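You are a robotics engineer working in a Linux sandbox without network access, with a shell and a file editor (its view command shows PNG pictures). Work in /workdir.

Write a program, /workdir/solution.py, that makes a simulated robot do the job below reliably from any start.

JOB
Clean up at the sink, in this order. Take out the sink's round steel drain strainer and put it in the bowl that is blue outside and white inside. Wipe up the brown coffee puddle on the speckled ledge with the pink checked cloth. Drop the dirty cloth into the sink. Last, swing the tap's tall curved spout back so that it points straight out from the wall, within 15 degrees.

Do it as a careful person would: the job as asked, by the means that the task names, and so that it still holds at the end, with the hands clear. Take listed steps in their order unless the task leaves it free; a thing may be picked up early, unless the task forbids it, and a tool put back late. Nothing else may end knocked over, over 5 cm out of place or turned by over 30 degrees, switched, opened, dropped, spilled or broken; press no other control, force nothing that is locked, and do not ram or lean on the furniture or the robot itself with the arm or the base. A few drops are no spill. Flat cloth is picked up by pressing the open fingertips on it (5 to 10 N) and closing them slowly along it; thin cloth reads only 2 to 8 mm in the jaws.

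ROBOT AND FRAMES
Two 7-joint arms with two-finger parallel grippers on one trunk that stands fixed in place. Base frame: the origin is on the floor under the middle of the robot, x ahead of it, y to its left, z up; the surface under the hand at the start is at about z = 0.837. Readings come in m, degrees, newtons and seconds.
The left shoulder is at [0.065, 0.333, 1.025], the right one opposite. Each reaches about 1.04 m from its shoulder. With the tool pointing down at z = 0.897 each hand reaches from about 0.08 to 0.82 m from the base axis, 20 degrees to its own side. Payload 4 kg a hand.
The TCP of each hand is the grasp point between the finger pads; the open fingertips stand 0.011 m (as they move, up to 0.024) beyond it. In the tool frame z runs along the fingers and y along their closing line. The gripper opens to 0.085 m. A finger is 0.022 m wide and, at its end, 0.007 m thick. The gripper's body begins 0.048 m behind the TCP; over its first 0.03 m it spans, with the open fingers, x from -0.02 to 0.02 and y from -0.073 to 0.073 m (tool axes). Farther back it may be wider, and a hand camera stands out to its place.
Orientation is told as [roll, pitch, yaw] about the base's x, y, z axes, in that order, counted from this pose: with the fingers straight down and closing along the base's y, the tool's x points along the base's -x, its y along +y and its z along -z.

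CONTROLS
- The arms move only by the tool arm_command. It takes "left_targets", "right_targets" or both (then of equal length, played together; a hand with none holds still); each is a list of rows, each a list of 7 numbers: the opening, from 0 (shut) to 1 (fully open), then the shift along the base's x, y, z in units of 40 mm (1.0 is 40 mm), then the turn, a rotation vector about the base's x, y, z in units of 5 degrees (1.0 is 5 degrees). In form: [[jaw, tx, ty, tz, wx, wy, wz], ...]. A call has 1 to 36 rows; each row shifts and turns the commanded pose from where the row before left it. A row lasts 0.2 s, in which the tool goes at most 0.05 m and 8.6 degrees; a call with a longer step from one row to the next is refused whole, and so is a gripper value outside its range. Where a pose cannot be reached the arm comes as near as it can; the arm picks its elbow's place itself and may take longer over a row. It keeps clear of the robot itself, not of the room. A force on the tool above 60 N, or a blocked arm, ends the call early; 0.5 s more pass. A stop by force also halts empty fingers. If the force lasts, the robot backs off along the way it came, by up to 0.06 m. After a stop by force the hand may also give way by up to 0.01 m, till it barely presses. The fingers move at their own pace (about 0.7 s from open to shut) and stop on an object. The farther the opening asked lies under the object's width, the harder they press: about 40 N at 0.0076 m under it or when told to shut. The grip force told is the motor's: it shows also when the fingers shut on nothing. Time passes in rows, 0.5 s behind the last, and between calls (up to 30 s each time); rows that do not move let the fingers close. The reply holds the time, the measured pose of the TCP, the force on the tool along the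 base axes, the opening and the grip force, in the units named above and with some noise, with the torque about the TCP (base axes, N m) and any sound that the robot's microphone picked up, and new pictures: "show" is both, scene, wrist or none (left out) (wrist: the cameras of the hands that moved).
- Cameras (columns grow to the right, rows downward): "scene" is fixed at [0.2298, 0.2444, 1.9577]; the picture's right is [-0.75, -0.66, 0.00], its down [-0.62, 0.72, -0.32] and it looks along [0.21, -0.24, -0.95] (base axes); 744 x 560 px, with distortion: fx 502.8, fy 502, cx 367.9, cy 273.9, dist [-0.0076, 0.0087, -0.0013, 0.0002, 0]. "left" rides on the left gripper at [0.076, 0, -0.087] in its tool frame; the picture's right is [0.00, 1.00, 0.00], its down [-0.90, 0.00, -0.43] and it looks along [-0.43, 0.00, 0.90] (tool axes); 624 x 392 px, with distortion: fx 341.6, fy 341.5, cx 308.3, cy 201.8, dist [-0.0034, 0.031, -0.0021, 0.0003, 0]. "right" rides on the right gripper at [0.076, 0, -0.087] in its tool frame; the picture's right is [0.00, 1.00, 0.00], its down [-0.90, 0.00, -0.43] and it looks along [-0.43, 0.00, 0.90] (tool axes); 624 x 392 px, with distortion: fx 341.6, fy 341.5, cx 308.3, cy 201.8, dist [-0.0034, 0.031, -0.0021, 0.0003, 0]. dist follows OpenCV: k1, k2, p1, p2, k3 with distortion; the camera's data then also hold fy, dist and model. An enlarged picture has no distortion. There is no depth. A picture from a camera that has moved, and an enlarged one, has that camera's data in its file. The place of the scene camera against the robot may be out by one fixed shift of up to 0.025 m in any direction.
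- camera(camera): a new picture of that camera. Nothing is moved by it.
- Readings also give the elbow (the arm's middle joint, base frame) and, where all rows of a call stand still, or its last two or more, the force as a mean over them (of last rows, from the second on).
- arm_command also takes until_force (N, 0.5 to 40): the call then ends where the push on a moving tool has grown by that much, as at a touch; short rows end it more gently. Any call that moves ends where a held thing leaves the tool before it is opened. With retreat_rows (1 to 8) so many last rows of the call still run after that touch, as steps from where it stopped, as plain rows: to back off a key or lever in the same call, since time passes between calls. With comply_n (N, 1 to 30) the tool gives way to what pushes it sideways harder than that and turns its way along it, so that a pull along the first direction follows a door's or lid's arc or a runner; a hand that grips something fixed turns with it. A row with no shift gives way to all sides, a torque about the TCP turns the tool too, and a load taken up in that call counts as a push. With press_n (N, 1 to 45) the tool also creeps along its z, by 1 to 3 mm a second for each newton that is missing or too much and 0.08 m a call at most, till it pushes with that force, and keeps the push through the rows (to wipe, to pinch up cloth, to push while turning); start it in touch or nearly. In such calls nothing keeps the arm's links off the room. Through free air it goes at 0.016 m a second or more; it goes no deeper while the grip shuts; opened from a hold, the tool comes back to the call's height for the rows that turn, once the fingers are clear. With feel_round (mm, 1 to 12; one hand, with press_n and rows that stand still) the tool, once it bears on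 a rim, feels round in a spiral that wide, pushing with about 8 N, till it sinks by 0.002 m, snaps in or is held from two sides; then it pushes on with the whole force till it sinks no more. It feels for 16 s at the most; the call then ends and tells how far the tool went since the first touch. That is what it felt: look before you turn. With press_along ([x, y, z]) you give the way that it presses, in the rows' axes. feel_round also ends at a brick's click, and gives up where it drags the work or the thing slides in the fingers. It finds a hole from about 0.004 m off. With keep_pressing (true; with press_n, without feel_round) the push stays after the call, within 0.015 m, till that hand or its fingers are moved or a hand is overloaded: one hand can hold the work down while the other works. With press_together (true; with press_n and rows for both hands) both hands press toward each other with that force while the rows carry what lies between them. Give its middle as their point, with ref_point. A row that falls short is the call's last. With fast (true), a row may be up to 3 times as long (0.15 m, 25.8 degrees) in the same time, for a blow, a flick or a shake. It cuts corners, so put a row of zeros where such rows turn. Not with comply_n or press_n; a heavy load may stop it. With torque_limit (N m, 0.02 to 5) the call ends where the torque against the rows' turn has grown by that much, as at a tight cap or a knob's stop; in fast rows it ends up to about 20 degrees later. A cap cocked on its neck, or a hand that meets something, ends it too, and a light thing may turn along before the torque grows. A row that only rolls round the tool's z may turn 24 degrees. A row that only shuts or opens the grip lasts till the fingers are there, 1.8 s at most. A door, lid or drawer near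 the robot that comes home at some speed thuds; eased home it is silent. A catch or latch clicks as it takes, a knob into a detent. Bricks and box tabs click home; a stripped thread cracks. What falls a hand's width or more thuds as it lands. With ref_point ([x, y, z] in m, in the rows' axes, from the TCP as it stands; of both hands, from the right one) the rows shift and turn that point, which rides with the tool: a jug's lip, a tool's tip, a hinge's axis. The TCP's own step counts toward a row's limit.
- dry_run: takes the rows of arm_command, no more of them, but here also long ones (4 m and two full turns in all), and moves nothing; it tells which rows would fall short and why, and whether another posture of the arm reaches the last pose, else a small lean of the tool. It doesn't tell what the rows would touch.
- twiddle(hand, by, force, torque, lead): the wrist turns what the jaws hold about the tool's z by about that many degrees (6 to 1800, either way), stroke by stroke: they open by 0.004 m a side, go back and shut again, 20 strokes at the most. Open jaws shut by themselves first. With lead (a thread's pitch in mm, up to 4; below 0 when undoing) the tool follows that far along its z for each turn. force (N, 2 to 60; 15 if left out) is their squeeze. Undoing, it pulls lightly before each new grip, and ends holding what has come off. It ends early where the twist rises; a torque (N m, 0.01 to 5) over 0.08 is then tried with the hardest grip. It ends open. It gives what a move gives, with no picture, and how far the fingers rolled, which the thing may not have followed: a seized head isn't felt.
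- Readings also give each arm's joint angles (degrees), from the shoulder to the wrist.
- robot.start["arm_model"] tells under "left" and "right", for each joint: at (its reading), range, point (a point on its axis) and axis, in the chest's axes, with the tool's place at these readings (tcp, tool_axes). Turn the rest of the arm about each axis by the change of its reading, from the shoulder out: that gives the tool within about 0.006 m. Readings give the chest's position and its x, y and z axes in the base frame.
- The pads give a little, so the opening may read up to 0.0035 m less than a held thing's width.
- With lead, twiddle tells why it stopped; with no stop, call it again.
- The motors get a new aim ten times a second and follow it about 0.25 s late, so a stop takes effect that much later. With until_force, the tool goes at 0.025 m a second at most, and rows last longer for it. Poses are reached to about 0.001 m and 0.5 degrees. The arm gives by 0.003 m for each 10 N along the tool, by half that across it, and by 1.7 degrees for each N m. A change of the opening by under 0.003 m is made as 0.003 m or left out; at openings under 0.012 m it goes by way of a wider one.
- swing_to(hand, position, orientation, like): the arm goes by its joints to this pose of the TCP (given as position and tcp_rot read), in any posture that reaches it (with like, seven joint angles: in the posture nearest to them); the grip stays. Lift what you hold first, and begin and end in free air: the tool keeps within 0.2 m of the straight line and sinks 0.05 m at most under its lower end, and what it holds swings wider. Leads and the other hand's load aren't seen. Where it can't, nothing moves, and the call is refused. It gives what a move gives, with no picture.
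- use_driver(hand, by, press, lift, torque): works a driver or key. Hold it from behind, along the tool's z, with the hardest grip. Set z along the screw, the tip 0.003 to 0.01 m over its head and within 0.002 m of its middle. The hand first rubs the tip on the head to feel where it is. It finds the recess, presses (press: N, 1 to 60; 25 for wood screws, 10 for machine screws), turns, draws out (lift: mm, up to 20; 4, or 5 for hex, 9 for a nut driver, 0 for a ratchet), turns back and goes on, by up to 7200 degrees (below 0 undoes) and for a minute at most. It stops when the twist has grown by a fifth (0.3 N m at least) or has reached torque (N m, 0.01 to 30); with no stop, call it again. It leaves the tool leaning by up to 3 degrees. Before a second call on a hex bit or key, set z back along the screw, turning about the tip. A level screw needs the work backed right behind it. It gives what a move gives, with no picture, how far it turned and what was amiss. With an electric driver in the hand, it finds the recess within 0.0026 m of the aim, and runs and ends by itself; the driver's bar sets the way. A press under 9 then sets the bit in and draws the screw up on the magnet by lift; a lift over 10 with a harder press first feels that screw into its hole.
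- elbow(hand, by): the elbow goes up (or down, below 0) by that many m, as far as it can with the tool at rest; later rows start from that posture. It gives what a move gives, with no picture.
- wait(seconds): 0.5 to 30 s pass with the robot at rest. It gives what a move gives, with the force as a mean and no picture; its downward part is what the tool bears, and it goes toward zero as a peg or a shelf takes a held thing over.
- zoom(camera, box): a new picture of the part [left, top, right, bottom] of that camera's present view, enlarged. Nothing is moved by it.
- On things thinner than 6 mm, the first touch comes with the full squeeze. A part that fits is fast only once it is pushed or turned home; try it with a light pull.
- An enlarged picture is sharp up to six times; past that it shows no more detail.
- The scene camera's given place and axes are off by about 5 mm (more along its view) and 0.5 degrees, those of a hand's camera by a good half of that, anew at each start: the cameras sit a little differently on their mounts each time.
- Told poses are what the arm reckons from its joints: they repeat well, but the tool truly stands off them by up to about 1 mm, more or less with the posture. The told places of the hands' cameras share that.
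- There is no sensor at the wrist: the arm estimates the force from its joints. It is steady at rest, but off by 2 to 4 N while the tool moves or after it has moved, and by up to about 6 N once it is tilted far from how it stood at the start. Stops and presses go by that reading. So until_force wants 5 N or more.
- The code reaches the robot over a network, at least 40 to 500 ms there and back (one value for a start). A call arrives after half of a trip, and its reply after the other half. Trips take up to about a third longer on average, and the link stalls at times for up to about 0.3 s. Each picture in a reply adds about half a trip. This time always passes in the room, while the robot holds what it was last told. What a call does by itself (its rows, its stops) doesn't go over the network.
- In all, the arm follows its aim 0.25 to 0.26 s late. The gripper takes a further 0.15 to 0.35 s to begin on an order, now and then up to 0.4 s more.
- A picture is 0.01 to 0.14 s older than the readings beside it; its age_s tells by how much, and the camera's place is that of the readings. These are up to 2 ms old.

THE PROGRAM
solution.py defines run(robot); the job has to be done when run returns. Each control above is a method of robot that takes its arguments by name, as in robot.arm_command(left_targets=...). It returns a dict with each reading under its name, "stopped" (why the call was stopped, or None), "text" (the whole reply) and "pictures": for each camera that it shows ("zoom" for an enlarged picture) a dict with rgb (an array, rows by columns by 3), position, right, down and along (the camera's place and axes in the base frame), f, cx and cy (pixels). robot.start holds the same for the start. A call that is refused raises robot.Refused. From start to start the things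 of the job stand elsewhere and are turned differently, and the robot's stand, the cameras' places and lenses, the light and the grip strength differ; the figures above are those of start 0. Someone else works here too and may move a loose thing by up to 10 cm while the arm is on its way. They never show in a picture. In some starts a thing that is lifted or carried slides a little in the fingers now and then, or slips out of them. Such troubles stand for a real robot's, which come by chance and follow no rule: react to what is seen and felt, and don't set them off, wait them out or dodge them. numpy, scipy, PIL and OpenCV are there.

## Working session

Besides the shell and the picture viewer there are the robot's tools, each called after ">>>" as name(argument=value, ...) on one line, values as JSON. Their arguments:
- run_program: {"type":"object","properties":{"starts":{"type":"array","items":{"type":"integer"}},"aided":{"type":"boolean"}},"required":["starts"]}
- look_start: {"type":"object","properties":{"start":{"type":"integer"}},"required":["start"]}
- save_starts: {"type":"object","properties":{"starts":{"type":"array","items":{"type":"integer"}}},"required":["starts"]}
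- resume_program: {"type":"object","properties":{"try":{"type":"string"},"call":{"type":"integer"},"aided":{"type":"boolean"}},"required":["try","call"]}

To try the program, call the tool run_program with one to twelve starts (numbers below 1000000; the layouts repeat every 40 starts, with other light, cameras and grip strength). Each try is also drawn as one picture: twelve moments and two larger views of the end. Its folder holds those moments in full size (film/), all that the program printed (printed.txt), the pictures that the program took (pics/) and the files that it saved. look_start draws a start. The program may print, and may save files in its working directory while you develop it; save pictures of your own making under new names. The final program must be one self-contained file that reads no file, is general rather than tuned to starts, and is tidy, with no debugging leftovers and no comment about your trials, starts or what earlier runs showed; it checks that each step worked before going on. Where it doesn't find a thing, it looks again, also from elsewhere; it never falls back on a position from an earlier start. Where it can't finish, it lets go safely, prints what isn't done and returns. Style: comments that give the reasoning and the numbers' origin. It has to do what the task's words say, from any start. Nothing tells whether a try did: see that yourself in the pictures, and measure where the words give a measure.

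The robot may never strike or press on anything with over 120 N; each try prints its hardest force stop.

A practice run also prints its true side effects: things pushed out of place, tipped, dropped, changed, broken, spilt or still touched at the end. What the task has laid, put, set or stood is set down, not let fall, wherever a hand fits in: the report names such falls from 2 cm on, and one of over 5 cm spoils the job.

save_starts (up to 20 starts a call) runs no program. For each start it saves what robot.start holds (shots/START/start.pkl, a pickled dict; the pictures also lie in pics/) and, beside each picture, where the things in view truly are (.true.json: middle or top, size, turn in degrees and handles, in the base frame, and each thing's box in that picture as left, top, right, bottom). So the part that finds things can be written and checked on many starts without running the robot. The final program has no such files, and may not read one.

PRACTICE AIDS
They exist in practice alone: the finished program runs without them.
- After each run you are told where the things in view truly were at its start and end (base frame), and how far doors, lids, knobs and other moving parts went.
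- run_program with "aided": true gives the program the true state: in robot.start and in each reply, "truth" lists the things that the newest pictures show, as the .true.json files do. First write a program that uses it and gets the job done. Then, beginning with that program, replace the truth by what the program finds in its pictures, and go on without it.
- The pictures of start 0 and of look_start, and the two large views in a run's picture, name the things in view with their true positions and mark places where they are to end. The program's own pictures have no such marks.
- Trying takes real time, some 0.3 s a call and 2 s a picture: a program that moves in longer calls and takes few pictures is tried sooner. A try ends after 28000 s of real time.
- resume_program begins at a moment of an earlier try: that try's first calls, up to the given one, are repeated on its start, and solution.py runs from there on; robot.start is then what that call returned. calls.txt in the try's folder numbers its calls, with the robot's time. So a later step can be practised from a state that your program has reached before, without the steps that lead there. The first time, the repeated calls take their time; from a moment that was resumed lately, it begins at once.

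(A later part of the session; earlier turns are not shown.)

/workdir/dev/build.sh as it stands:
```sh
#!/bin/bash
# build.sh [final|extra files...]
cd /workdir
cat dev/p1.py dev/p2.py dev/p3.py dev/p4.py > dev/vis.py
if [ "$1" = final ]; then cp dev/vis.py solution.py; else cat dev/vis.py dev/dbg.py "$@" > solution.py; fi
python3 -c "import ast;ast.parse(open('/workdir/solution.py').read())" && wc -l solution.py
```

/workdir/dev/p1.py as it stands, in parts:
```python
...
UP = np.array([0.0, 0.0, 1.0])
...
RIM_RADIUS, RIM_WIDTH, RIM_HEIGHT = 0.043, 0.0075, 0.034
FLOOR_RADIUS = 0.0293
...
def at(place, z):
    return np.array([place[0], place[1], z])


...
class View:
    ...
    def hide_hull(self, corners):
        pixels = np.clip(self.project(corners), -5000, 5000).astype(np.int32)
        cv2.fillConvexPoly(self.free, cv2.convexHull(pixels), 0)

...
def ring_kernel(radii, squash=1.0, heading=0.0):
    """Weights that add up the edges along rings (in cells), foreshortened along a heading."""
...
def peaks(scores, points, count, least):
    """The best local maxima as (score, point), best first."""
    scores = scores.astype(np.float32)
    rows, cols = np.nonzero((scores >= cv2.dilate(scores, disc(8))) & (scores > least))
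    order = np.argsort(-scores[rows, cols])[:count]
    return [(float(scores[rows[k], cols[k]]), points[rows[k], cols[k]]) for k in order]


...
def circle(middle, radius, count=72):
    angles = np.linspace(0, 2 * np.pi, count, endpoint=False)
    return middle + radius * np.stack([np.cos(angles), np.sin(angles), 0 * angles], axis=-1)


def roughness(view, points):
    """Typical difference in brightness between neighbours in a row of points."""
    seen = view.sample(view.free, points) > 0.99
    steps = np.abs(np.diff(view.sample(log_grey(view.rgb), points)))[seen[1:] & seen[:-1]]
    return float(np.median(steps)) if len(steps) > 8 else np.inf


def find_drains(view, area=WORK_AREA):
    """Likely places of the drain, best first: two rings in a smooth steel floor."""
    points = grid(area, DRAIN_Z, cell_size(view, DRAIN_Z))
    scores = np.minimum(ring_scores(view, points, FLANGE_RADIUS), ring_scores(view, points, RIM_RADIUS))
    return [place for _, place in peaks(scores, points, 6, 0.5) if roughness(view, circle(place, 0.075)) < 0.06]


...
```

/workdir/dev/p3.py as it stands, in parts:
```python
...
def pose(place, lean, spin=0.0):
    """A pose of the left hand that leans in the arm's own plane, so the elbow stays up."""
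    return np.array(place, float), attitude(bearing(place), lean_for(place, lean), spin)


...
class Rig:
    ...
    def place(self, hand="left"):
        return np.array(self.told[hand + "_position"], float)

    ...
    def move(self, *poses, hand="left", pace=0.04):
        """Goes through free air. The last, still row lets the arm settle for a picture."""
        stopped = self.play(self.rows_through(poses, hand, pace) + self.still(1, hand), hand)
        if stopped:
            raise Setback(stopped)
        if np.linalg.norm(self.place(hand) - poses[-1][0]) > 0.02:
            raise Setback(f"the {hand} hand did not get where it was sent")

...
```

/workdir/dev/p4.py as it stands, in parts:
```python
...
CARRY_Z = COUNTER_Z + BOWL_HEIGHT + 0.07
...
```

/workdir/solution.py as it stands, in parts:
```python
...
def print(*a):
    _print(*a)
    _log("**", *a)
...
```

```bash
cd /workdir; cat dev/p2.py dev/p3.py
```

```text
def hole_contrast(rgb, hole_pixels):
    """Spots of a hole's size, scaled so that faint and strong ones count alike.

    A hole shows what lies under it, so it may be lighter or darker than the steel.
    """
    steel = cv2.medianBlur(rgb.astype(np.uint8), int(2 * hole_pixels) | 1)
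    odd = np.abs(blur(log_grey(rgb), 0.15 * hole_pixels) - log_grey(steel))
    odd /= odd + 0.2        # keeps the floor's dark edge from drowning the holes next to it
    spots = blur(odd, 0.2 * hole_pixels) - blur(odd, 0.6 * hole_pixels)
    return spots / (np.sqrt(blur(spots * spots, hole_pixels)) + 0.015)


def hole_scores(view, points):
    """For each grid point: how well the strainer's floor would fit round it.

    A ring of n holes makes the brightness swing n times round its circle,
    however the strainer is turned. An empty drain has rings too, but no holes.
    """
    cell = cell_of(points)
    rgb, seen = view.plan(points)
    spots = hole_contrast(rgb, HOLE_SIZE / cell) * seen
    reach = int(FLOOR_RADIUS / cell)
    x, y = np.mgrid[-reach:reach + 1, -reach:reach + 1]
    swings = []
    for radius, count in HOLE_RINGS:
        ring = np.exp(-0.5 * (np.hypot(x, y) - radius / cell) ** 2)
        wave = ring / ring.sum() * np.exp(1j * count * np.arctan2(y, x))
        swings.append(np.abs(fftconvolve(spots, wave, "same")))
    return np.mean(swings, axis=0)


def find_hole_patterns(view, area):
    """The two likeliest middles of the strainer's floor, lying about level on anything."""
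    found = []
    for z in FLOOR_HEIGHTS:
        points = grid(area, z, 0.0008)
        found += peaks(hole_scores(view, points), points, 2, 0.25)
    return [place for _, place in sorted(found, key=lambda peak: -peak[0])[:2]]


def find_rims(view, area):
    """Likely middles of the strainer's floor, by its rim alone.

    Steel seen through holes in steel may be too faint to show from afar.
    """
    found = []
    for z in (SINK_FLOOR_Z, COUNTER_Z):
        points = grid(area, z + RIM_HEIGHT, 0.001)
        scores = np.minimum(*(ring_scores(view, points, r) for r in (RIM_RADIUS, RIM_RADIUS - RIM_WIDTH)))
        found += [at(place, z) for _, place in peaks(scores, points, 3, RING_SCORE)]
    return found


def fit_hole_pattern(view, guess):
    """Refines a level floor's middle in x, y and, from its size in the picture, z."""
    spots = hole_contrast(view.rgb, HOLE_SIZE * view.focal[0] / view.depth(guess)) * view.free
    angles = np.linspace(0, 2 * np.pi, 128, endpoint=False)
    # Searching along the line of sight keeps the pattern centred while it scales.
    sight = (guess - view.origin) / (guess - view.origin)[2]
    steps = np.array([[0.001, 0, 0], [0, 0.001, 0], 0.005 * sight])

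    def cost(shift):
        return -np.mean([np.abs(np.mean(view.sample(spots, circle(guess + shift @ steps, radius, 128))
                                        * np.exp(1j * count * angles))) for radius, count in HOLE_RINGS])

    best = minimize(cost, np.zeros(3), method="Nelder-Mead",
                    options={"initial_simplex": np.vstack([np.zeros(3), np.eye(3)]), "xatol": 0.02})
    return -best.fun, guess + best.x @ steps


def find_wedged(view, drain):
    """The heading (0 to 180) of the strainer's axis if it is wedged in the drain, or None.

    Its holes are then mostly hidden, but its rim shows as an ellipse.
    """
    points = grid(around(drain, 0.06), DRAIN_Z, 0.001)
    field, _ = edge_field(view, points)
    # The drain's own rings must not vote; without them, an empty drain scores 0.25.
    outward = (points - drain) @ (1, 1j, 0)
    field *= 1 - np.maximum(np.cos(np.angle(field) - 2 * np.angle(outward)), 0) ** 12
    scale = view.depth(drain) / view.depth(at(drain, WEDGED_RIM_Z)) / cell_of(points)
    radii = scale * RIM_RADIUS, scale * (RIM_RADIUS - RIM_WIDTH)
    score, heading = max((fftconvolve(field, ring_kernel(radii, squash, heading), "valid").real.max(), heading)
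                         for squash in np.arange(0.2, 0.85, 0.1) for heading in range(0, 180, 10))
    return heading if score > 0.33 else None


def upright_contrast(view):
    """How far each pixel differs from its row nearby.

    The wall's stripes are level in a camera that faces it, so only upright
    things stand out; their soft shadows do so far less than the tap itself.
    """
    grey = np.clip(view.rgb.mean(axis=-1), 0, 255)
    behind = median_filter(grey[:, ::4], size=(1, 21), mode="nearest")
    behind = cv2.resize(behind, grey.shape[::-1], interpolation=cv2.INTER_LINEAR)
    return blur(np.minimum(np.abs(np.log((grey + 12) / (behind + 12))), 0.4) / 0.4, 1.0)


def spout_line(pivot, angle, part):
    """Points of a part of the spout; angle is its swing to the robot's right."""
    angle = np.radians(np.asarray(angle, float))[..., None]
    pivot = np.asarray(pivot, float)[..., None, :]
    return np.stack(np.broadcast_arrays(pivot[..., 0] - part[:, 0] * np.cos(angle),
                                        pivot[..., 1] - part[:, 0] * np.sin(angle), part[:, 1]), axis=-1)


def tube_score(view, contrast, line, radii):
    """Contrast across a tube along this line, less the contrast just beside it."""
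    sideways = view.axes[0] * radii[:, None]
    inside = np.mean([view.sample(contrast, line + k * sideways) for k in (-0.7, 0, 0.7)], axis=0)
    beside = np.mean([view.sample(contrast, line + k * sideways) for k in (-1.8, 1.8)], axis=0)
    seen = view.sample(view.free, line)
    return ((inside - beside) * seen).sum(axis=-1) / np.maximum(seen.sum(axis=-1), 0.5 * len(radii))


def fit_spout(views, area):
    """The spout's upright axis within an area, its swing, and how sure that is.

    The riser and the hose that hangs from it are fitted to all views at once, so
    that one cannot be taken for the other.
    """
    contrasts = [upright_contrast(view) for view in views]

    def scores(pivot, angle, part):
        line = spout_line(pivot, angle, part)
        return np.mean([tube_score(view, contrast, line, part[:, 2])
                        for view, contrast in zip(views, contrasts)], axis=0)

    def both(pivot, angle):
        return scores(pivot, 0.0, RISER) + scores(pivot, angle, HOSE)

    pivots = grid(area, 0.0, 0.004).reshape(-1, 3)[:, :2]
    pivots = pivots[np.argsort(-scores(pivots, 0.0, RISER))[:150]]
    angles = np.arange(-75.0, 75.0, 1.5)
    table = both(pivots[:, None, :], angles[None, :])
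    row, col = np.unravel_index(np.argmax(table), table.shape)
    steps = np.array([0.003, 0.002, 1.0])
    start = np.array([*pivots[row], angles[col]])
    best = minimize(lambda s: -both((start + s * steps)[:2], (start + s * steps)[2]), np.zeros(3),
                    method="Nelder-Mead",
                    options={"initial_simplex": np.vstack([np.zeros(3), np.eye(3)]), "xatol": 0.05})
    x, y, angle = start + best.x * steps
    sure = min(scores((x, y), 0.0, RISER), scores((x, y), angle, HOSE))
    return np.array([x, y]), float(angle), float(sure)


# ----------------------------------------------------------------------- motion

# From the arm's model: where the left shoulder's axes meet, the length from the
# wrist to the TCP, and how near and far the wrist gets with the elbow off its stops.
SHOULDER = np.array([0.06, 0.33, 1.025])
HAND_LENGTH = 0.31
WRIST_RANGE = 0.27, 0.712

LINK_RADIUS = 0.065

FULL_OPENING, ROW_SHIFT, ROW_TURN = 0.085, 0.04, 5.0    # the units of a row
CALL_ROWS = 36


class Setback(Exception):
    """Something went wrong; a fresh look and another attempt may mend it."""


def bearing(place):
    return float(np.degrees(np.arctan2(place[1] - SHOULDER[1], place[0] - SHOULDER[0])))


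def lean_for(place, wish):
    """The lean nearest to the wished one with which the left hand reaches a place."""
    leans = np.arange(0.0, 46.0)
    reach = np.hypot(apart(place, SHOULDER) - HAND_LENGTH * np.sin(np.radians(leans)),
                     place[2] - SHOULDER[2] + HAND_LENGTH * np.cos(np.radians(leans)))
    miss = np.abs(reach - np.clip(reach, *WRIST_RANGE))
    return float(leans[np.lexsort((np.abs(leans - wish), miss))[0]])


def pose(place, lean, spin=0.0):
    """A pose of the left hand that leans in the arm's own plane, so the elbow stays up."""
    return np.array(place, float), attitude(bearing(place), lean_for(place, lean), spin)


def short_of(place, distance, z):
    """The point at height z that lies so much nearer to the left shoulder."""
    return at(place, z) - distance * level(bearing(place))


def finger_outlines(gap):
    """Corners, in tool axes, of boxes round both finger pads and their linkages."""
    half = gap / 2
    tip = 0.026 - 0.3 * half        # the tips come forward by 0.013 as they shut
    pad = [(x, y, z) for x in (-0.013, 0.013) for y in (half - 0.002, half + 0.012) for z in (tip - 0.045, tip)]
    linkage = [(x, y, z) for x in (-0.02, 0.02)
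               for y, z in ((half, tip - 0.043), (half + 0.028, tip - 0.043), (half, -0.06), (0.065, -0.06))]
    return [np.multiply(part, (1, side, 1)) for part in (pad, linkage) for side in (1, -1)]


class Rig:
    """The robot, with its latest readings and the openings last asked for."""

    def __init__(self, robot):
        self.robot = robot
        self.told = dict(robot.start)
        self.jaws = {"left": FULL_OPENING, "right": FULL_OPENING}

    def call(self, control, **arguments):
        reply = getattr(self.robot, control)(**arguments)
        self.told.update(reply)
        return reply

    def place(self, hand="left"):
        return np.array(self.told[hand + "_position"], float)

    def axes(self, hand="left"):
        return turn("xyz", self.told[hand + "_tcp_rot"]) @ FINGERS_DOWN

    def gap(self, hand="left"):
        return self.told[hand + "_finger_gap"]

    def row(self, hand, shift, swing):
        return [min(self.jaws[hand] / FULL_OPENING, 1.0), *(shift / ROW_SHIFT), *(swing / ROW_TURN)]

    def rows_through(self, poses, hand="left", pace=0.04):
        """Rows along straight lines through the poses, at most pace and 7 degrees each."""
        place, axes = self.place(hand), self.axes(hand)
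        rows = []
        for next_place, next_axes in poses:
            shift = next_place - place
            swing = Rotation.from_matrix(next_axes @ axes.T).as_rotvec(degrees=True)
            count = int(np.ceil(max(np.linalg.norm(shift) / pace, np.linalg.norm(swing) / 7.0, 1)))
            rows += [self.row(hand, shift / count, swing / count)] * count
            place, axes = next_place, next_axes
        return rows

    def still(self, count, hand="left"):
        return [self.row(hand, np.zeros(3), np.zeros(3))] * count

    def play(self, rows, hand="left", **options):
        """Runs the rows and tells why they were stopped, if they were."""
        for start in range(0, len(rows), CALL_ROWS):
            part = [[float(number) for number in row] for row in rows[start:start + CALL_ROWS]]
            stopped = self.call("arm_command", **{hand + "_targets": part}, **options)["stopped"]
            if stopped:
                return stopped
        return None

    def move(self, *poses, hand="left", pace=0.04):
        """Goes through free air. The last, still row lets the arm settle for a picture."""
        stopped = self.play(self.rows_through(poses, hand, pace) + self.still(1, hand), hand)
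        if stopped:
            raise Setback(stopped)
        if np.linalg.norm(self.place(hand) - poses[-1][0]) > 0.02:
            raise Setback(f"the {hand} hand did not get where it was sent")

    def feel(self, target, force=6.0):
        """Goes slowly toward a point and tells whether something stopped it.

        The force reading drifts by some 4 N on the move, so a touch counts only
        when it comes a second time at the same place.
        """
        for _ in range(5):
            before = self.place()
            if not self.play(self.rows_through([(target, self.axes())], pace=0.005), until_force=force):
                return False
            if np.linalg.norm(self.place() - before) < 0.003:
                break
        return True

    def set_jaws(self, opening):
        self.jaws["left"] = opening
        self.play(self.still(2))

    def skeleton(self, hand):
        """The arm's joints and its TCP, from the shoulder out."""
        model = self.told["arm_model"][hand]
        changes = np.radians(np.subtract(self.told[hand + "_joint angles"], model["at"]))
        rotation, offset = np.array(self.told["chest axes"]).T, np.array(self.told["chest position"])
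        joints = []
        for point, axis, change in zip(np.array(model["point"]), np.array(model["axis"]), changes):
            joints.append(rotation @ point + offset)
            rotation = rotation @ Rotation.from_rotvec(axis * change).as_matrix()
            offset = joints[-1] - rotation @ point
        return np.array(joints + [self.place(hand)])

    def mask_robot(self, view, camera):
        """Marks what the arms, or a hand camera's own fingers, hide in a view."""
        for hand in ("left", "right"):
            if hand == camera:
                for corners in finger_outlines(self.gap(hand)):
                    view.hide_hull(self.place(hand) + corners @ self.axes(hand).T)
            else:
                joints = self.skeleton(hand)
                view.hide_balls(np.linspace(joints[:-1], joints[1:], 6).reshape(-1, 3), LINK_RADIUS)
        return view

    def look(self, camera="left"):
        picture = self.call("camera", camera=camera)["pictures"][camera]
        return self.mask_robot(View(picture), camera)

    def enlarge(self, view, place, radius, camera="left"):
        """A sharper view of what lies round a place; the same view if that gains little."""
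        pixels = view.project(circle(place, radius))
        size = np.array(view.free.shape[::-1])
        low, high = np.maximum(pixels.min(axis=0), 0), np.minimum(pixels.max(axis=0), size)
        if (high - low).min() < 30 or ((high - low) / size).max() > 0.8:
            return view
        picture = self.call("zoom", camera=camera, box=[int(v) for v in (*low, *high)])["pictures"]["zoom"]
        return self.mask_robot(View(picture), camera)
```

```bash
cd /workdir; cat dev/p4.py; cat dev/dbg.py
```

```text
# -------------------------------------------------------------------------- job

ATTEMPTS = 8

# A load hangs up to 0.055 below the TCP; at this height it clears the bowl by 0.015.
CARRY_Z = COUNTER_Z + BOWL_HEIGHT + 0.07
LOOKOUT_Z = COUNTER_Z + 0.25

# The left hand starts from here, elbow up and every joint far from its stops.
READY_PLACE, READY_POSTURE = [0.42, 0.22, 1.15], [19, 9, 0, 78, 0, 93, -16]
# Here the right arm hides nothing and leaves the whole work area to the left one.
RIGHT_REST = np.array([0.30, -0.62, 1.25]), attitude(90)
# Views of these points cover the work area between them.
SWEEP = [np.array([x, y, COUNTER_Z]) for x, y in
         ((0.45, 0.25), (0.70, 0.25), (0.62, -0.05), (0.42, -0.05), (0.42, -0.35))]

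GRIP_HEIGHT = KNOB_HEIGHT + 0.002   # puts the knob mid-pad and the tips over the floor
KNOB_OPENING = 0.024                # leaves 0.006 to the knob and to the basket's wall
# The hand camera may be off by nearly that, so after a miss the aim goes aside.
NUDGES = (0.0, 0.005, -0.005)
MOST_SLIDE = 0.024                  # the pads' length beyond the TCP: a load slides no farther

NOZZLE_RADIUS, NOZZLE_Z = 0.175, 1.005      # the nozzle's arc about the spout's axis
FORK_OPENING = 0.051                        # round a nozzle of 0.026
FORK_PLAY = 4.0                             # the play left, as an angle on the arc
SPOUT_TOLERANCE = 7.0                       # half of what the job allows

# How a load is taken: the TCP's place, the fingers' lean, their opening before and after.
Hold = namedtuple("Hold", "place lean opening width")


def attempt(step):
    """Runs a step till it has worked. Each step begins by looking how things stand."""
    for left in reversed(range(ATTEMPTS)):
        try:
            return step()
        except Setback as setback:
            if not left:
                raise
            print(f"Trying again: {setback}")


def first(sightings):
    """The first sighting that is not None; no more of them are made than that takes."""
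    return next((sighting for sighting in sightings if sighting is not None), None)


class Job:
    def __init__(self, robot):
        self.rig = Rig(robot)
        self.drain = None
        self.bowl = None
        self.puddle = None
        self.hold = None
        self.misses = 0             # grasps in a row that did not catch the strainer

    # ............................................................... getting about

    def in_sink(self, place):
        return self.drain is not None and bool((np.abs(place - self.drain)[:2] < SINK_OPENING).all())

    def lean_at(self, place):
        """In the sink, the lean that has the wrist stand between its front wall and the tap."""
        wish = 16 + 200 * (place[0] - self.drain[0]) if self.in_sink(place) else 0
        return lean_for(place, np.clip(wish, 0, 30))

    def travel(self, place, lean, spin=0.0):
        """Up, across and down; into and out of the sink by its front half, short of the tap."""
        here, route = self.rig.place(), []
        leaves, enters = (point[2] < COUNTER_Z and self.in_sink(point) for point in (here, place))
        if leaves != enters:
            gate = pose(at(self.drain - (0.09, 0, 0), CARRY_Z), lean, spin)
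        if not (leaves and enters) and (leaves or enters or apart(here, place) > 0.03):
            if leaves:
                route += [(at(here, max(here[2], DRAIN_Z + 0.06)), self.rig.axes()), gate]
            elif here[2] < CARRY_Z - 0.01:
                route += [(at(here, CARRY_Z), self.rig.axes())]
            if enters:
                route += [gate]
            elif place[2] < CARRY_Z:
                route += [pose(at(place, CARRY_Z), lean, spin)]
        self.rig.move(*route, pose(place, lean, spin))

    def views_of(self, places):
        """Hand camera views of each likely place in turn, then of the whole work area."""
        for place in [*places, *SWEEP]:
            place, z = (self.drain, CARRY_Z) if self.in_sink(place) else (place, LOOKOUT_Z)
            # Leaning by 25 degrees, the camera looks straight down, past the fingers.
            self.travel(short_of(place, 0.11, z), 25)
            yield self.rig.look()

    def holding(self):
        """Whether the jaws are shut on the part that they were meant to take."""
        return self.rig.jaws["left"] == 0 and self.rig.gap() > 0.55 * self.hold.width

    def set_down(self, place):
        """Lowers the load till it touches, with the TCP at about that place, and lets go."""
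        self.travel(place + 0.06 * UP, self.hold.lean)
        self.rig.feel(place - 0.01 * UP)
        self.rig.set_jaws(self.hold.opening)

    def get_ready(self):
        """Clears the view, turns the left hand's camera to the far side, finds the sink."""
        rig = self.rig
        rig.move(RIGHT_REST, hand="right")
        guesses = find_drains(rig.look("scene"))
        rig.call("swing_to", hand="left", position=READY_PLACE, orientation=[0, 0, 180], like=READY_POSTURE)
        self.puddle = find_puddle(rig.look())
        rig.jaws["left"] = KNOB_OPENING
        for view in self.views_of(guesses):
            drains = find_drains(view)
            if drains:
                self.drain = drains[0]
                return
        raise Setback("the sink's drain was not found")

    # .................................................................... strainer

    def see_strainer(self, view, near):
        """The middle of the strainer's floor, if it lies about level near a place."""
        sharp = self.rig.enlarge(view, near, 0.07)
        fits = [fit_hole_pattern(sharp, guess) for guess in find_hole_patterns(sharp, around(near, 0.07))]
        score, floor = max(fits, key=lambda fit: fit[0], default=(0.0, None))
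        # Clear holes score about 0.9, the faintest 0.4, other things up to 0.33.
        return floor if score > 0.37 else None

    def nudge(self):
        return NUDGES[self.misses % len(NUDGES)]

    def grasp_strainer(self, hold, spin=0.0, nudge_axis=1):
        """Comes down round a part of the strainer, closes on it and lifts it free."""
        rig = self.rig
        _, axes = pose(hold.place, hold.lean, spin)
        grip = hold.place + self.nudge() * axes[:, nudge_axis]
        rig.jaws["left"] = hold.opening
        self.travel(grip + 0.07 * UP, hold.lean, spin)
        if rig.feel(grip, 8.0):
            rig.move((rig.place() + 0.004 * UP, rig.axes()))
        self.hold = hold._replace(place=rig.place())
        rig.set_jaws(0.0)
        if not self.holding() or rig.gap() > 1.6 * hold.width:
            self.misses += 1
            rig.set_jaws(hold.opening)
            raise Setback("the fingers missed the strainer")
        self.misses = 0
        rig.move((rig.place() + 0.065 * UP, rig.axes()), pace=0.012)
        if not self.holding():
            raise Setback("the strainer did not come up with the fingers")

    def close_in(self, floor):
        """Hovers over a level strainer till it stays where it was seen; None if it is lost."""
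        for _ in range(3):
            slope = np.tan(np.radians(self.lean_at(floor)))
            # From here its floor shows just beyond the fingertips.
            self.travel(short_of(floor, 0.1 * slope - 0.014, floor[2] + 0.1), self.lean_at(floor))
            floor, before = self.see_strainer(self.rig.look(), floor), floor
            if floor is None or apart(floor, before) < 0.02:
                break
        return floor

    def take_level(self, floor):
        """Takes an upright strainer by its knob, an upturned one round its basket."""
        ground = COUNTER_Z if floor[2] > COUNTER_Z - 0.05 else SINK_FLOOR_Z
        if floor[2] < DRAIN_Z - 0.013:
            ground, self.drain = SEATED_Z, at(floor, DRAIN_Z)
        grip, lean = at(floor, ground + GRIP_HEIGHT), self.lean_at(floor)
        # Upturned, its floor is 0.034 up; on the cloth, 0.018. The picture tells that
        # to 0.01 only, so after a miss the doubt goes the other way.
        if floor[2] - ground + 2 * self.nudge() > 0.024:
            self.grasp_strainer(Hold(grip, lean, FULL_OPENING, 2 * FLOOR_RADIUS))
        else:
            # Leaning fingertips stand beyond the TCP; they belong mid-basket.
            grip = short_of(grip, 0.014 * np.tan(np.radians(lean)), grip[2])
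            self.grasp_strainer(Hold(grip, lean, KNOB_OPENING, KNOB_SIZE))

    def free_wedged(self, heading):
        """Lifts a wedged strainer by its knob and lets it right itself beside the drain.

        Let go aslant in the bowl instead, it would tumble there.
        """
        knob = at(self.drain, WEDGED_KNOB_Z)
        # Fingers as upright as they can be pass the raised side of the rim.
        hold = Hold(knob, lean_for(knob, 0), KNOB_OPENING, KNOB_SIZE)
        self.grasp_strainer(hold, spin=(heading - bearing(knob) + 90) % 180 - 90, nudge_axis=0)
        self.set_down(at(self.drain + (-0.03, 0.10, 0), SINK_FLOOR_Z + GRIP_HEIGHT))

    def pick_strainer(self):
        rig = self.rig
        rig.jaws["left"] = KNOB_OPENING
        # At first the hand is over the sink; after a miss or a slip, near the strainer.
        for view in self.views_of([rig.place(), self.drain]):
            over_sink, area = self.in_sink(rig.place()), around(view.origin, 0.25)
            guesses = find_hole_patterns(view, area) + find_rims(view, area)
            floor = first(self.see_strainer(view, guess) for guess in guesses)
            floor = None if floor is None else self.close_in(floor)
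            if floor is not None:
                return self.take_level(floor)
            heading = find_wedged(view, self.drain) if over_sink else None
            if heading is not None:
                self.free_wedged(heading)
        raise Setback("the strainer was not found")

    def see_bowl(self, view):
        """Notes where the bowl with the blue outside stands, and tells whether it is in view."""
        if self.holding():
            load = self.rig.place()
            view.hide_hull(np.vstack([circle(load, RIM_RADIUS + 0.005), circle(load - RIM_HEIGHT * UP, FLOOR_RADIUS)]))
        for place in find_bowls(view):
            if blueness(view, place) > 0.1:
                self.bowl = place
                return True
        return False

    def bowl_guesses(self):
        if self.bowl is not None:
            yield self.bowl
        yield from find_bowls(self.rig.look("scene"))
        yield from (self.bowl for view in self.views_of([]) if self.see_bowl(view))

    def approach_bowl(self):
        """Ends just over the bowl with a fresh sight of it, in case it has been moved."""
        for guess in self.bowl_guesses():
            for _ in range(3):
                # From a little short of its middle, the far rim shows beyond the load.
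                self.travel(short_of(guess, 0.045, CARRY_Z + 0.02), 20)
                if not self.see_bowl(self.rig.look()):
                    break
                if apart(self.bowl, guess) < 0.05:
                    return
                guess = self.bowl
        raise Setback("the bowl was not found")

    def set_strainer_down(self):
        rig = self.rig
        self.approach_bowl()
        # If it has slid in the fingers, it meets the bowl's floor that much earlier.
        rest = at(self.bowl, COUNTER_Z + BOWL_FLOOR + GRIP_HEIGHT)
        highest = rest + (MOST_SLIDE + 0.005) * UP
        rig.move(*(pose(place, self.hold.lean) for place in (at(rest, CARRY_Z), highest + 0.007 * UP)), pace=0.02)
        if not rig.feel(rest - 0.03 * UP) or not self.holding() or rig.place()[2] > highest[2]:
            raise Setback("the strainer did not come to rest on the bowl's floor")
        rig.set_jaws(self.hold.opening)

    def move_strainer(self):
        if not self.holding():
            self.pick_strainer()
        self.set_strainer_down()
        self.travel(at(self.bowl, CARRY_Z + 0.025), 16)
        view = self.rig.look()
        self.see_bowl(view)
        floor = self.see_strainer(view, at(self.bowl, COUNTER_Z + BOWL_FLOOR))
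        if floor is None or apart(floor, self.bowl) > BOWL_RADIUS - FLOOR_RADIUS:
            raise Setback("the strainer is not seen in the bowl")

    # ....................................................................... cloth

    def see_cloth(self, view):
        """The cloth's points on whatever it lies on, or None."""
        points = find_cloth(view, COUNTER_Z + CLOTH_THICKNESS)
        if points is not None and np.mean([self.in_sink(point) for point in points[::20]]) > 0.95:
            points = find_cloth(view, SINK_FLOOR_Z + CLOTH_THICKNESS)
        return points

    def search_cloth(self, places):
        points = first(self.see_cloth(view) for view in self.views_of(places))
        if points is None:
            raise Setback("the cloth was not found")
        return points

    def pinch_pose(self, points):
        """Where to press on the cloth, and the spin that sets the jaws square to its edges."""
        (x, y), _, angle = cv2.minAreaRect(points[:, :2].astype(np.float32))
        middle = np.array([x, y, points[0, 2]])
        # What overhangs the sink would give way under the fingers.
        edge = self.drain[0] - SINK_OPENING[0] - 0.04
        if middle[2] > COUNTER_Z and abs(y - self.drain[1]) < SINK_OPENING[1]:
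            middle[0] = min(x - 0.005, edge)
        return middle, (angle + 45) % 90 - 45 - bearing(middle)

    def pick_cloth(self):
        rig = self.rig
        rig.jaws["left"] = FULL_OPENING
        points = self.see_cloth(rig.look("scene"))
        middle, spin = self.pinch_pose(self.search_cloth([rig.place()]) if points is None else points)
        for _ in range(4):
            self.travel(middle + 0.11 * UP, self.lean_at(middle), spin)
            points = self.see_cloth(rig.look())
            if points is None:
                raise Setback("the cloth is no longer where it was seen")
            before, (middle, spin) = middle, self.pinch_pose(points)
            if apart(middle, before) < 0.03:
                break
        lean = self.lean_at(middle)
        rig.move(pose(middle + 0.035 * UP, lean, spin), pace=0.025)
        if not rig.feel(middle - 0.025 * UP):
            raise Setback("the fingers did not touch the cloth")
        self.hold = Hold(rig.place(), lean, FULL_OPENING, CLOTH_FOLD)
        # Settle the push, close slowly along the cloth, let the grip build up.
        openings = [1.0] * 4 + list(np.linspace(1, 0, 17)[1:]) + [0.0] * 3
        rig.jaws["left"] = 0.0
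        rig.play([[opening, 0, 0, 0, 0, 0, 0] for opening in openings], press_n=8)
        rig.move((rig.place() + 0.05 * UP, rig.axes()), pace=0.015)
        if not self.holding():
            raise Setback("the cloth did not come up")

    def inspect_ledge(self):
        """The points where coffee lies, as the right hand's camera sees them."""
        rig = self.rig
        middle = self.puddle.mean(axis=0)
        if apart(rig.place(), middle) < 0.17:
            # Just in front of the sink, the left hand and the cloth hide nothing.
            aside = at(self.drain - (SINK_OPENING[0] + 0.05, 0, 0), COUNTER_Z + 0.08)
            self.travel(aside, 0, -bearing(aside))
        points = grid(around(middle, 0.11), COUNTER_Z, 0.002)
        near = np.linalg.norm(points - middle, axis=-1) < 0.08
        wet, seen = np.zeros((2, *near.shape), bool)
        # Glare from the lamp can blind one view; from a step aside it falls elsewhere.
        for step in (0.0, 0.12, -0.10):
            rig.move((middle + (step, -0.37, 0.36), attitude(90, 55)), hand="right")
            view = rig.look("right")
            self.see_bowl(view)
            now_wet, now_seen = coffee_map(rig.enlarge(view, middle, 0.12, "right"), points)
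            wet, seen = wet | now_wet, seen | now_seen
            if seen[near].mean() > 0.97:
                break
        rig.move(RIGHT_REST, hand="right")
        if seen[near].mean() <= 0.97:
            raise Setback("the ledge could not be seen clearly")
        # The ledge's own brown specks are smaller than 5 mm square.
        spots = [part for part in blobs(wet, 7) if (part & near).any()]
        return points[np.any(spots, axis=0)] if spots else None

    def wipe(self, wet):
        """Rubs to and fro over these points, along the ledge."""
        rig = self.rig
        low, high = wet.min(axis=0), wet.max(axis=0)
        # The pad under the fingers is some 0.03 wide; lanes overlap by a quarter.
        half = max((high[0] - low[0]) / 2 - 0.012, 0.006)
        lanes = (low[0] + high[0]) / 2 + np.linspace(-half, half, int(np.ceil(2 * half / 0.023)) + 1)
        corners = []
        for index, x in enumerate(lanes):
            # The hand with the cloth reaches out 0.055 to either side; keep that off the bowl.
            keep_off = np.sqrt(max((BOWL_RADIUS + 0.055) ** 2 - (x - self.bowl[0]) ** 2, 0))
            ends = np.array([low[1] - 0.025, high[1] + 0.025])
            if keep_off and self.bowl[1] < ends.mean():
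                ends = np.maximum(ends, self.bowl[1] + keep_off)
            elif keep_off:
                ends = np.minimum(ends, self.bowl[1] - keep_off)
            corners += [(x, y) for y in ends[::-1 if index % 2 else 1]]
        self.travel(at(corners[0], COUNTER_Z + 0.055), 0, -bearing(corners[0]))
        if not rig.feel(at(corners[0], COUNTER_Z + 0.015)) or not self.holding():
            raise Setback("the cloth did not come down on the ledge")
        strokes = [(at(corner, rig.place()[2]), rig.axes()) for corner in corners[1:]]
        stopped = rig.play(rig.still(2) + rig.rows_through(strokes, pace=0.015), press_n=9)
        if stopped:
            raise Setback(stopped)

    def clear_puddle(self):
        if self.puddle is None:
            self.puddle = first(find_puddle(view) for view in self.views_of([]))
            if self.puddle is None:
                raise Setback("the puddle was not found")
        for wipes_left in reversed(range(4)):
            if not self.holding():
                self.pick_cloth()
            wet = self.inspect_ledge()
            if wet is None:
                return
            if wipes_left:
                self.wipe(wet)
        # The cloth may sit badly in the fingers; the next attempt takes it anew.
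        self.set_down(self.hold.place)
        raise Setback("coffee is still seen on the ledge")

    def drop_cloth(self):
        if self.holding():
            self.travel(at(self.drain - (0.02, 0, 0), SINK_FLOOR_Z + 0.06), 15)
        self.rig.set_jaws(FULL_OPENING)
        if self.search_cloth([self.drain, self.rig.place()])[0, 2] > COUNTER_Z:
            self.pick_cloth()
            raise Setback("the cloth is not in the sink")

    # ....................................................................... spout

    def measure_spout(self):
        """The spout's axis and swing, from level views on either side of it."""
        rig = self.rig
        # The robot stands square to the wall, and the tap on the strip behind the sink.
        x, y, _ = self.drain + (SINK_OPENING[0] + 0.03, 0, 0)
        area = (x - 0.06, x + 0.06), (y - 0.12, y + 0.12)
        views = []
        for side in (0.09, -0.13, -0.02, -0.19):
            rig.move((at(self.drain + (-0.11, side, 0), NOZZLE_Z + 0.04), attitude(0, 90)))
            views.append(rig.look())
            if len(views) > 1:
                pivot, angle, sure = fit_spout(views, area)
                if sure > 0.18:
                    return pivot, angle
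        raise Setback("the spout was not found")

    def swing_spout(self, pivot, angle):
        """Sets the open fingers round the nozzle like a fork and leads it along its arc."""
        rig = self.rig

        def on_arc(swing):
            return at(pivot, NOZZLE_Z) - NOZZLE_RADIUS * level(swing), attitude(0.375 * swing, 80)

        nozzle, axes = on_arc(angle)
        rig.jaws["left"] = FORK_OPENING
        rig.move((nozzle - 0.09 * axes[:, 2], axes), (nozzle - 0.055 * axes[:, 2], axes))
        # After a touch on the way in, or a stop on the arc, the hand backs off to look again.
        if not rig.feel(nozzle, 8.0):
            end = -np.sign(angle) * FORK_PLAY
            arc = [on_arc(swing) for swing in np.linspace(angle, end, int(abs(angle - end) / 5) + 2)[1:]]
            rig.play(rig.rows_through(arc, pace=0.008), until_force=15)
        rig.set_jaws(FULL_OPENING)
        rig.move((rig.place() - 0.10 * rig.axes()[:, 2], rig.axes()), pace=0.025)

    def straighten_spout(self):
        rig = self.rig
        if rig.axes()[2, 2] < -0.5:
            # The wrist passes through straight here, which is smooth only in the arm's plane.
            start = at(self.drain - (0.13, 0, 0), NOZZLE_Z + 0.02)
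            rig.move((start, attitude(bearing(start), 90)))
        pivot, angle = self.measure_spout()
        if abs(angle) > SPOUT_TOLERANCE:
            self.swing_spout(pivot, angle)
            _, angle = self.measure_spout()
        if abs(angle) > SPOUT_TOLERANCE:
            raise Setback("the spout does not point straight out")

    # ................................................................... giving up

    def let_go(self):
        """Leaves nothing in the hand, and the hand clear of everything."""
        if self.holding():
            self.set_down(self.hold.place)
        if self.rig.place()[2] < CARRY_Z:
            self.travel(short_of(self.rig.place(), 0.09, CARRY_Z + 0.04), 15)


def run(robot):
    job = Job(robot)
    steps = [("find the sink", job.get_ready),
             ("put the strainer in the bowl", job.move_strainer),
             ("wipe up the puddle", job.clear_puddle),
             ("drop the cloth into the sink", job.drop_cloth),
             ("swing the spout straight", job.straighten_spout)]
    for index, (name, step) in enumerate(steps):
        try:
            attempt(step)
        except (Setback, robot.Refused) as trouble:
            print(f"Not done: {'; '.join(name for name, _ in steps[index:])} ({trouble})")
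            try:
                job.let_go()
            except (Setback, robot.Refused) as further:
                print(f"The hand could not be moved clear: {further}")
            return
        print(f"Done: {name}")


# ===== development logger (not part of the final program) =====
import time as _time
_logfile = open("log.txt", "w", buffering=1)
_print = print
def _log(*a):
    _print(*a, file=_logfile)
def print(*a):
    _print(*a)
    _log("**", *a)
np.set_printoptions(precision=4, suppress=True, linewidth=220)
_call = Rig.call
_n = [0]
def _logged(self, control, **a):
    t = _time.time()
    r = _call(self, control, **a)
    _n[0] += 1
    d = self.told
    h = "right" if "right_targets" in a or a.get("hand") == "right" else "left"
    if control in ("camera", "zoom"):
        _log(f"  #{_n[0]} {control} {a} t={d['clock']}")
    else:
        opts = {k: v for k, v in a.items() if "targets" not in k}
        _log(f"  #{_n[0]} {control} {h} n={len(a.get(h + '_targets', []))} {opts} t={d['clock']} p={d[h + '_position']} r={d[h + '_tcp_rot']} "
              f"q={np.round(d[h + '_joint angles']).astype(int)} F={d[h + '_force']} gap={d[h + '_finger_gap']} gf={d[h + '_gripper_force']} real={_time.time() - t:.0f} {r.get('stopped') or ''}")
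        for line in r.get("text", "").split("\n"):
            if any(w in line.lower() for w in ("sound", "thud", "heard", "short", "slip", "slid", "click")):
                _log("     text:", line[:300])
    if r.get("truth") and control != "zoom":
        _log("       truth:", [(t["name"].split()[-1], t.get("centre"), t.get("tilt"), t.get("yaw")) for t in r["truth"] if t["name"] in ("sink strainer", "cereal bowl", "checked cloth")])
    return r
Rig.call = _logged
def _short(x):
    if isinstance(x, np.ndarray) and x.ndim == 2 and len(x) > 4:
        return f"<{len(x)} pts {x.min(0)}..{x.max(0)}>"
    if isinstance(x, (list, tuple)):
        return "(" + ", ".join(_short(v) for v in x) + ")"
    if isinstance(x, float):
        return f"{x:.3f}"
    return str(x)
def _trace(owner, name):
    f = owner[name] if isinstance(owner, dict) else getattr(owner, name)
    def g(*a, **k):
        t = _time.process_time()
        r = f(*a, **k)
        _log(f"     {name} -> {_short(r)} [{_time.process_time() - t:.1f}s]")
        return r
    if isinstance(owner, dict):
        owner[name] = g
    else:
        setattr(owner, name, g)
for _f in "find_drains find_bowls blueness find_cloth find_puddle find_hole_patterns fit_hole_pattern find_wedged find_rims fit_spout".split():
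    if _f in globals():
        _trace(globals(), _f)
for _f in "pinch_pose inspect_ledge".split():
    if hasattr(Job, _f):
        _trace(Job, _f)
```

```bash
cd /workdir; ls runs | tail -30; ls runs/025*; cat dev/m.py; cat dev/show.py
```

```text
014_start55
015_start56
015_start57
015_start58
015_start59
015_start60
015_start61
015_start62
015_start63
015_start64
015_start65
015_start66
015_start67
016_start49
017_start53
018_start40
019_start50
020_start41
021_start47
022_start44
023_start48
024_start44
025_start68
025_start69
025_start70
025_start71
025_start72
025_start73
025_start74
025_start75
runs/025_start68:
calls.txt
film
film.png
log.txt
pics
printed.txt
solution.py

runs/025_start69:
calls.txt
film
film.png
log.txt
pics
printed.txt
solution.py

runs/025_start70:
calls.txt
film
film.png
log.txt
pics
printed.txt
solution.py

runs/025_start71:
calls.txt
film
film.png
log.txt
pics
printed.txt
solution.py

runs/025_start72:
calls.txt
film
film.png
log.txt
pics
printed.txt
solution.py

runs/025_start73:
calls.txt
film
film.png
log.txt
pics
printed.txt
solution.py

runs/025_start74:
calls.txt
film
film.png
log.txt
pics
printed.txt
solution.py

runs/025_start75:
calls.txt
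film
film.png
log.txt
pics
printed.txt
solution.py
import sys,cv2,numpy as np
# usage: m.py cols width files...
cols=int(sys.argv[1]); W=int(sys.argv[2]); fs=sys.argv[3:]
ims=[]
for f in fs:
    im=cv2.imread(f); h,w=im.shape[:2]; im=cv2.resize(im,(W,int(h*W/w)),interpolation=cv2.INTER_AREA if W<w else cv2.INTER_CUBIC)
    cv2.putText(im,'/'.join(f.split('/')[-3:]).replace('/pics','').replace('.png',''),(4,14),0,.45,(0,255,255),1); ims.append(im)
rows=[]
for i in range(0,len(ims),cols):
    r=ims[i:i+cols]; H=max(x.shape[0] for x in r)
    r=[np.pad(x,((0,H-x.shape[0]),(0,0),(0,0))) for x in r]+[np.zeros((H,W,3),np.uint8)]*(cols-len(r))
    rows.append(np.hstack(r))
cv2.imwrite('/workdir/dev/a.jpg',np.vstack(rows),[1,90])
import sys,re
# show.py run [from-regex] : compact log with the strainer's/cloth's truth
d=sys.argv[1]; pat=sys.argv[2] if len(sys.argv)>2 else '.'; what=sys.argv[3] if len(sys.argv)>3 else 'strainer'; N=int(sys.argv[4]) if len(sys.argv)>4 else 200
on=False; last=None; out=[]
for l in open(f'runs/{d}/log.txt'):
    l=l.rstrip(); on=on or re.search(pat,l)
    if not on: continue
    if 'truth:' in l:
        m=re.search(r"\('%s', (\[.*?\]), (\w+)"%what,l)
        if m and m[0]!=last and out: out[-1]+=f'  T{m[1]} {m[2]}'; last=m[0]
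        continue
    if ' camera ' in l or ' zoom ' in l or 'blueness' in l: continue
    l=re.sub(r' q=\[.*?\]| real=\d+| \[\d+\.\ds\]|arm_command | gf=[\d.]+|\{\} ','',l); l=re.sub(r'stopped in row (\d+) \(\w+ hand\): (.{25}).*',r'STOP\1 \2',l)
    out.append(l.strip().replace(', ',',')[:170])
print('\n'.join(out[:N]))
```

```bash
cd /workdir; fs=""; for s in 68 69 70 71 72 73 74 75; do f=$(ls runs/025_start$s/pics/*right*.png | tail -1); fs="$fs $f"; done; echo $fs; ls runs/025_start68/pics | grep png | tr '\n' ' '; python3 dev/m.py 4 400 $fs; awk 'length>110 {print FILENAME": "FNR": "length}' dev/p[1-4].py; python3 -m pyflakes dev/vis.py 2>&1 | head
```

```text
runs/025_start68/pics/068_right.png runs/025_start69/pics/084_right.png runs/025_start70/pics/071_right.png runs/025_start71/pics/075_right.png runs/025_start72/pics/073_right.png runs/025_start73/pics/066_right.png runs/025_start74/pics/065_right.png runs/025_start75/pics/074_right.png
000_left.png 000_right.png 000_scene.png 002_scene.png 005_left.png 007_left.png 008_scene.png 010_left.png 011_scene.png 013_left.png 022_right.png 023_zoom.png 030_scene.png 032_left.png 034_left.png 046_right.png 047_zoom.png 056_right.png 057_zoom.png 068_right.png 069_zoom.png 076_left.png dev/p1.py: 250: 112
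dev/p2.py: 85: 111
dev/p3.py: 48: 112
dev/p4.py: 209: 119
dev/p4.py: 241: 114
python3.13: No module named pyflakes
```

View /workdir/dev/a.jpg

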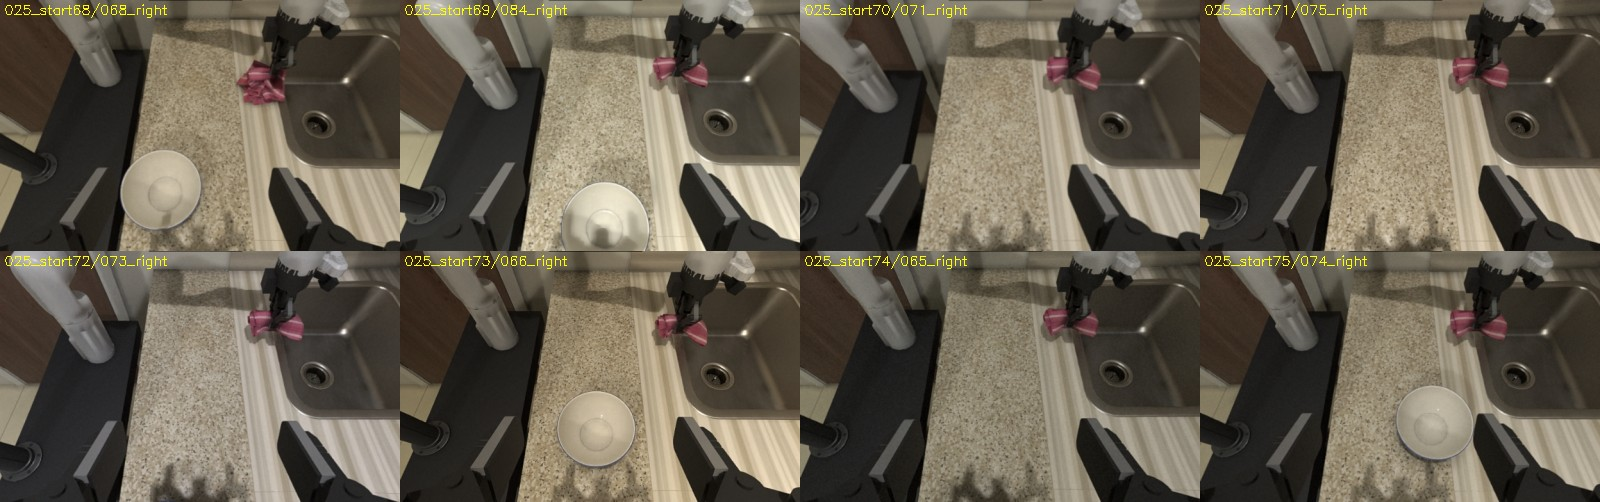

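```bash
cd /workdir; cp dev/p4.py dev/p4_v3.py; python3 - <<'E'
import re
def sub(f,a,b):
    s=open(f).read(); assert s.count(a)==1,(f,a,s.count(a)); open(f,'w').write(s.replace(a,b))
sub('dev/p1.py','''    return [place for _, place in peaks(scores, points, 6, 0.5) if roughness(view, circle(place, 0.075)) < 0.06]
''','''    found = peaks(scores, points, 6, 0.5)
    return [place for _, place in found if roughness(view, circle(place, 0.075)) < 0.06]
''')
sub('dev/p2.py','''    score, heading = max((fftconvolve(field, ring_kernel(radii, squash, heading), "valid").real.max(), heading)
                         for squash in np.arange(0.2, 0.85, 0.1) for heading in range(0, 180, 10))
''','''    fits = [(fftconvolve(field, ring_kernel(radii, squash, heading), "valid").real.max(), heading)
            for squash in np.arange(0.2, 0.85, 0.1) for heading in range(0, 180, 10)]
    score, heading = max(fits)
''')
sub('dev/p3.py','''    pad = [(x, y, z) for x in (-0.013, 0.013) for y in (half - 0.002, half + 0.012) for z in (tip - 0.045, tip)]
''','''    pad = [(x, y, z) for x in (-0.013, 0.013)
           for y in (half - 0.002, half + 0.012) for z in (tip - 0.045, tip)]
''')
sub('dev/p4.py','''            load = self.rig.place()
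            view.hide_hull(np.vstack([circle(load, RIM_RADIUS + 0.005), circle(load - RIM_HEIGHT * UP, FLOOR_RADIUS)]))
''','''            rim = circle(self.rig.place(), RIM_RADIUS + 0.005)
            floor = circle(self.rig.place() - RIM_HEIGHT * UP, FLOOR_RADIUS)
            view.hide_hull(np.vstack([rim, floor]))
''')
sub('dev/p4.py','''        rig.move(*(pose(place, self.hold.lean) for place in (at(rest, CARRY_Z), highest + 0.007 * UP)), pace=0.02)
''','''        lean = self.hold.lean
        rig.move(pose(at(rest, CARRY_Z), lean), pose(highest + 0.007 * UP, lean), pace=0.02)
''')
E
dev/build.sh final; python3 - <<'E'
import ast,re,collections
s=open('/workdir/solution.py').read(); t=ast.parse(s)
defs=set()
for n in ast.walk(t):
    if isinstance(n,(ast.FunctionDef,ast.ClassDef)): defs.add(n.name)
    if isinstance(n,ast.Name) and isinstance(n.ctx,ast.Store): defs.add(n.id)
    if isinstance(n,ast.alias): defs.add(n.asname or n.name)
    if isinstance(n,ast.arg): defs.add(n.arg)
uses=collections.Counter()
for n in ast.walk(t):
    if isinstance(n,ast.Name) and isinstance(n.ctx,ast.Load): uses[n.id]+=1
    if isinstance(n,ast.Attribute): uses[n.attr]+=1
print([d for d in defs if not uses[d]])
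for f in ast.walk(t):
    if isinstance(f,ast.FunctionDef):
        st={n.id for n in ast.walk(f) if isinstance(n,ast.Name) and isinstance(n.ctx,ast.Store)}|{a.arg for a in f.args.args}
        ld={n.id for n in ast.walk(f) if isinstance(n,ast.Name) and isinstance(n.ctx,ast.Load)}
        u=st-ld-{'_','self'}
        if u: print(f.name,u)
E
awk 'length>108 {print FNR": "length}' solution.py; grep -n -i -E "trial|run [0-9]|start [0-9]|debug|truth|open\(" solution.py
```

```text
1101 solution.py
['run', '__init__', '_']
524: 109
```

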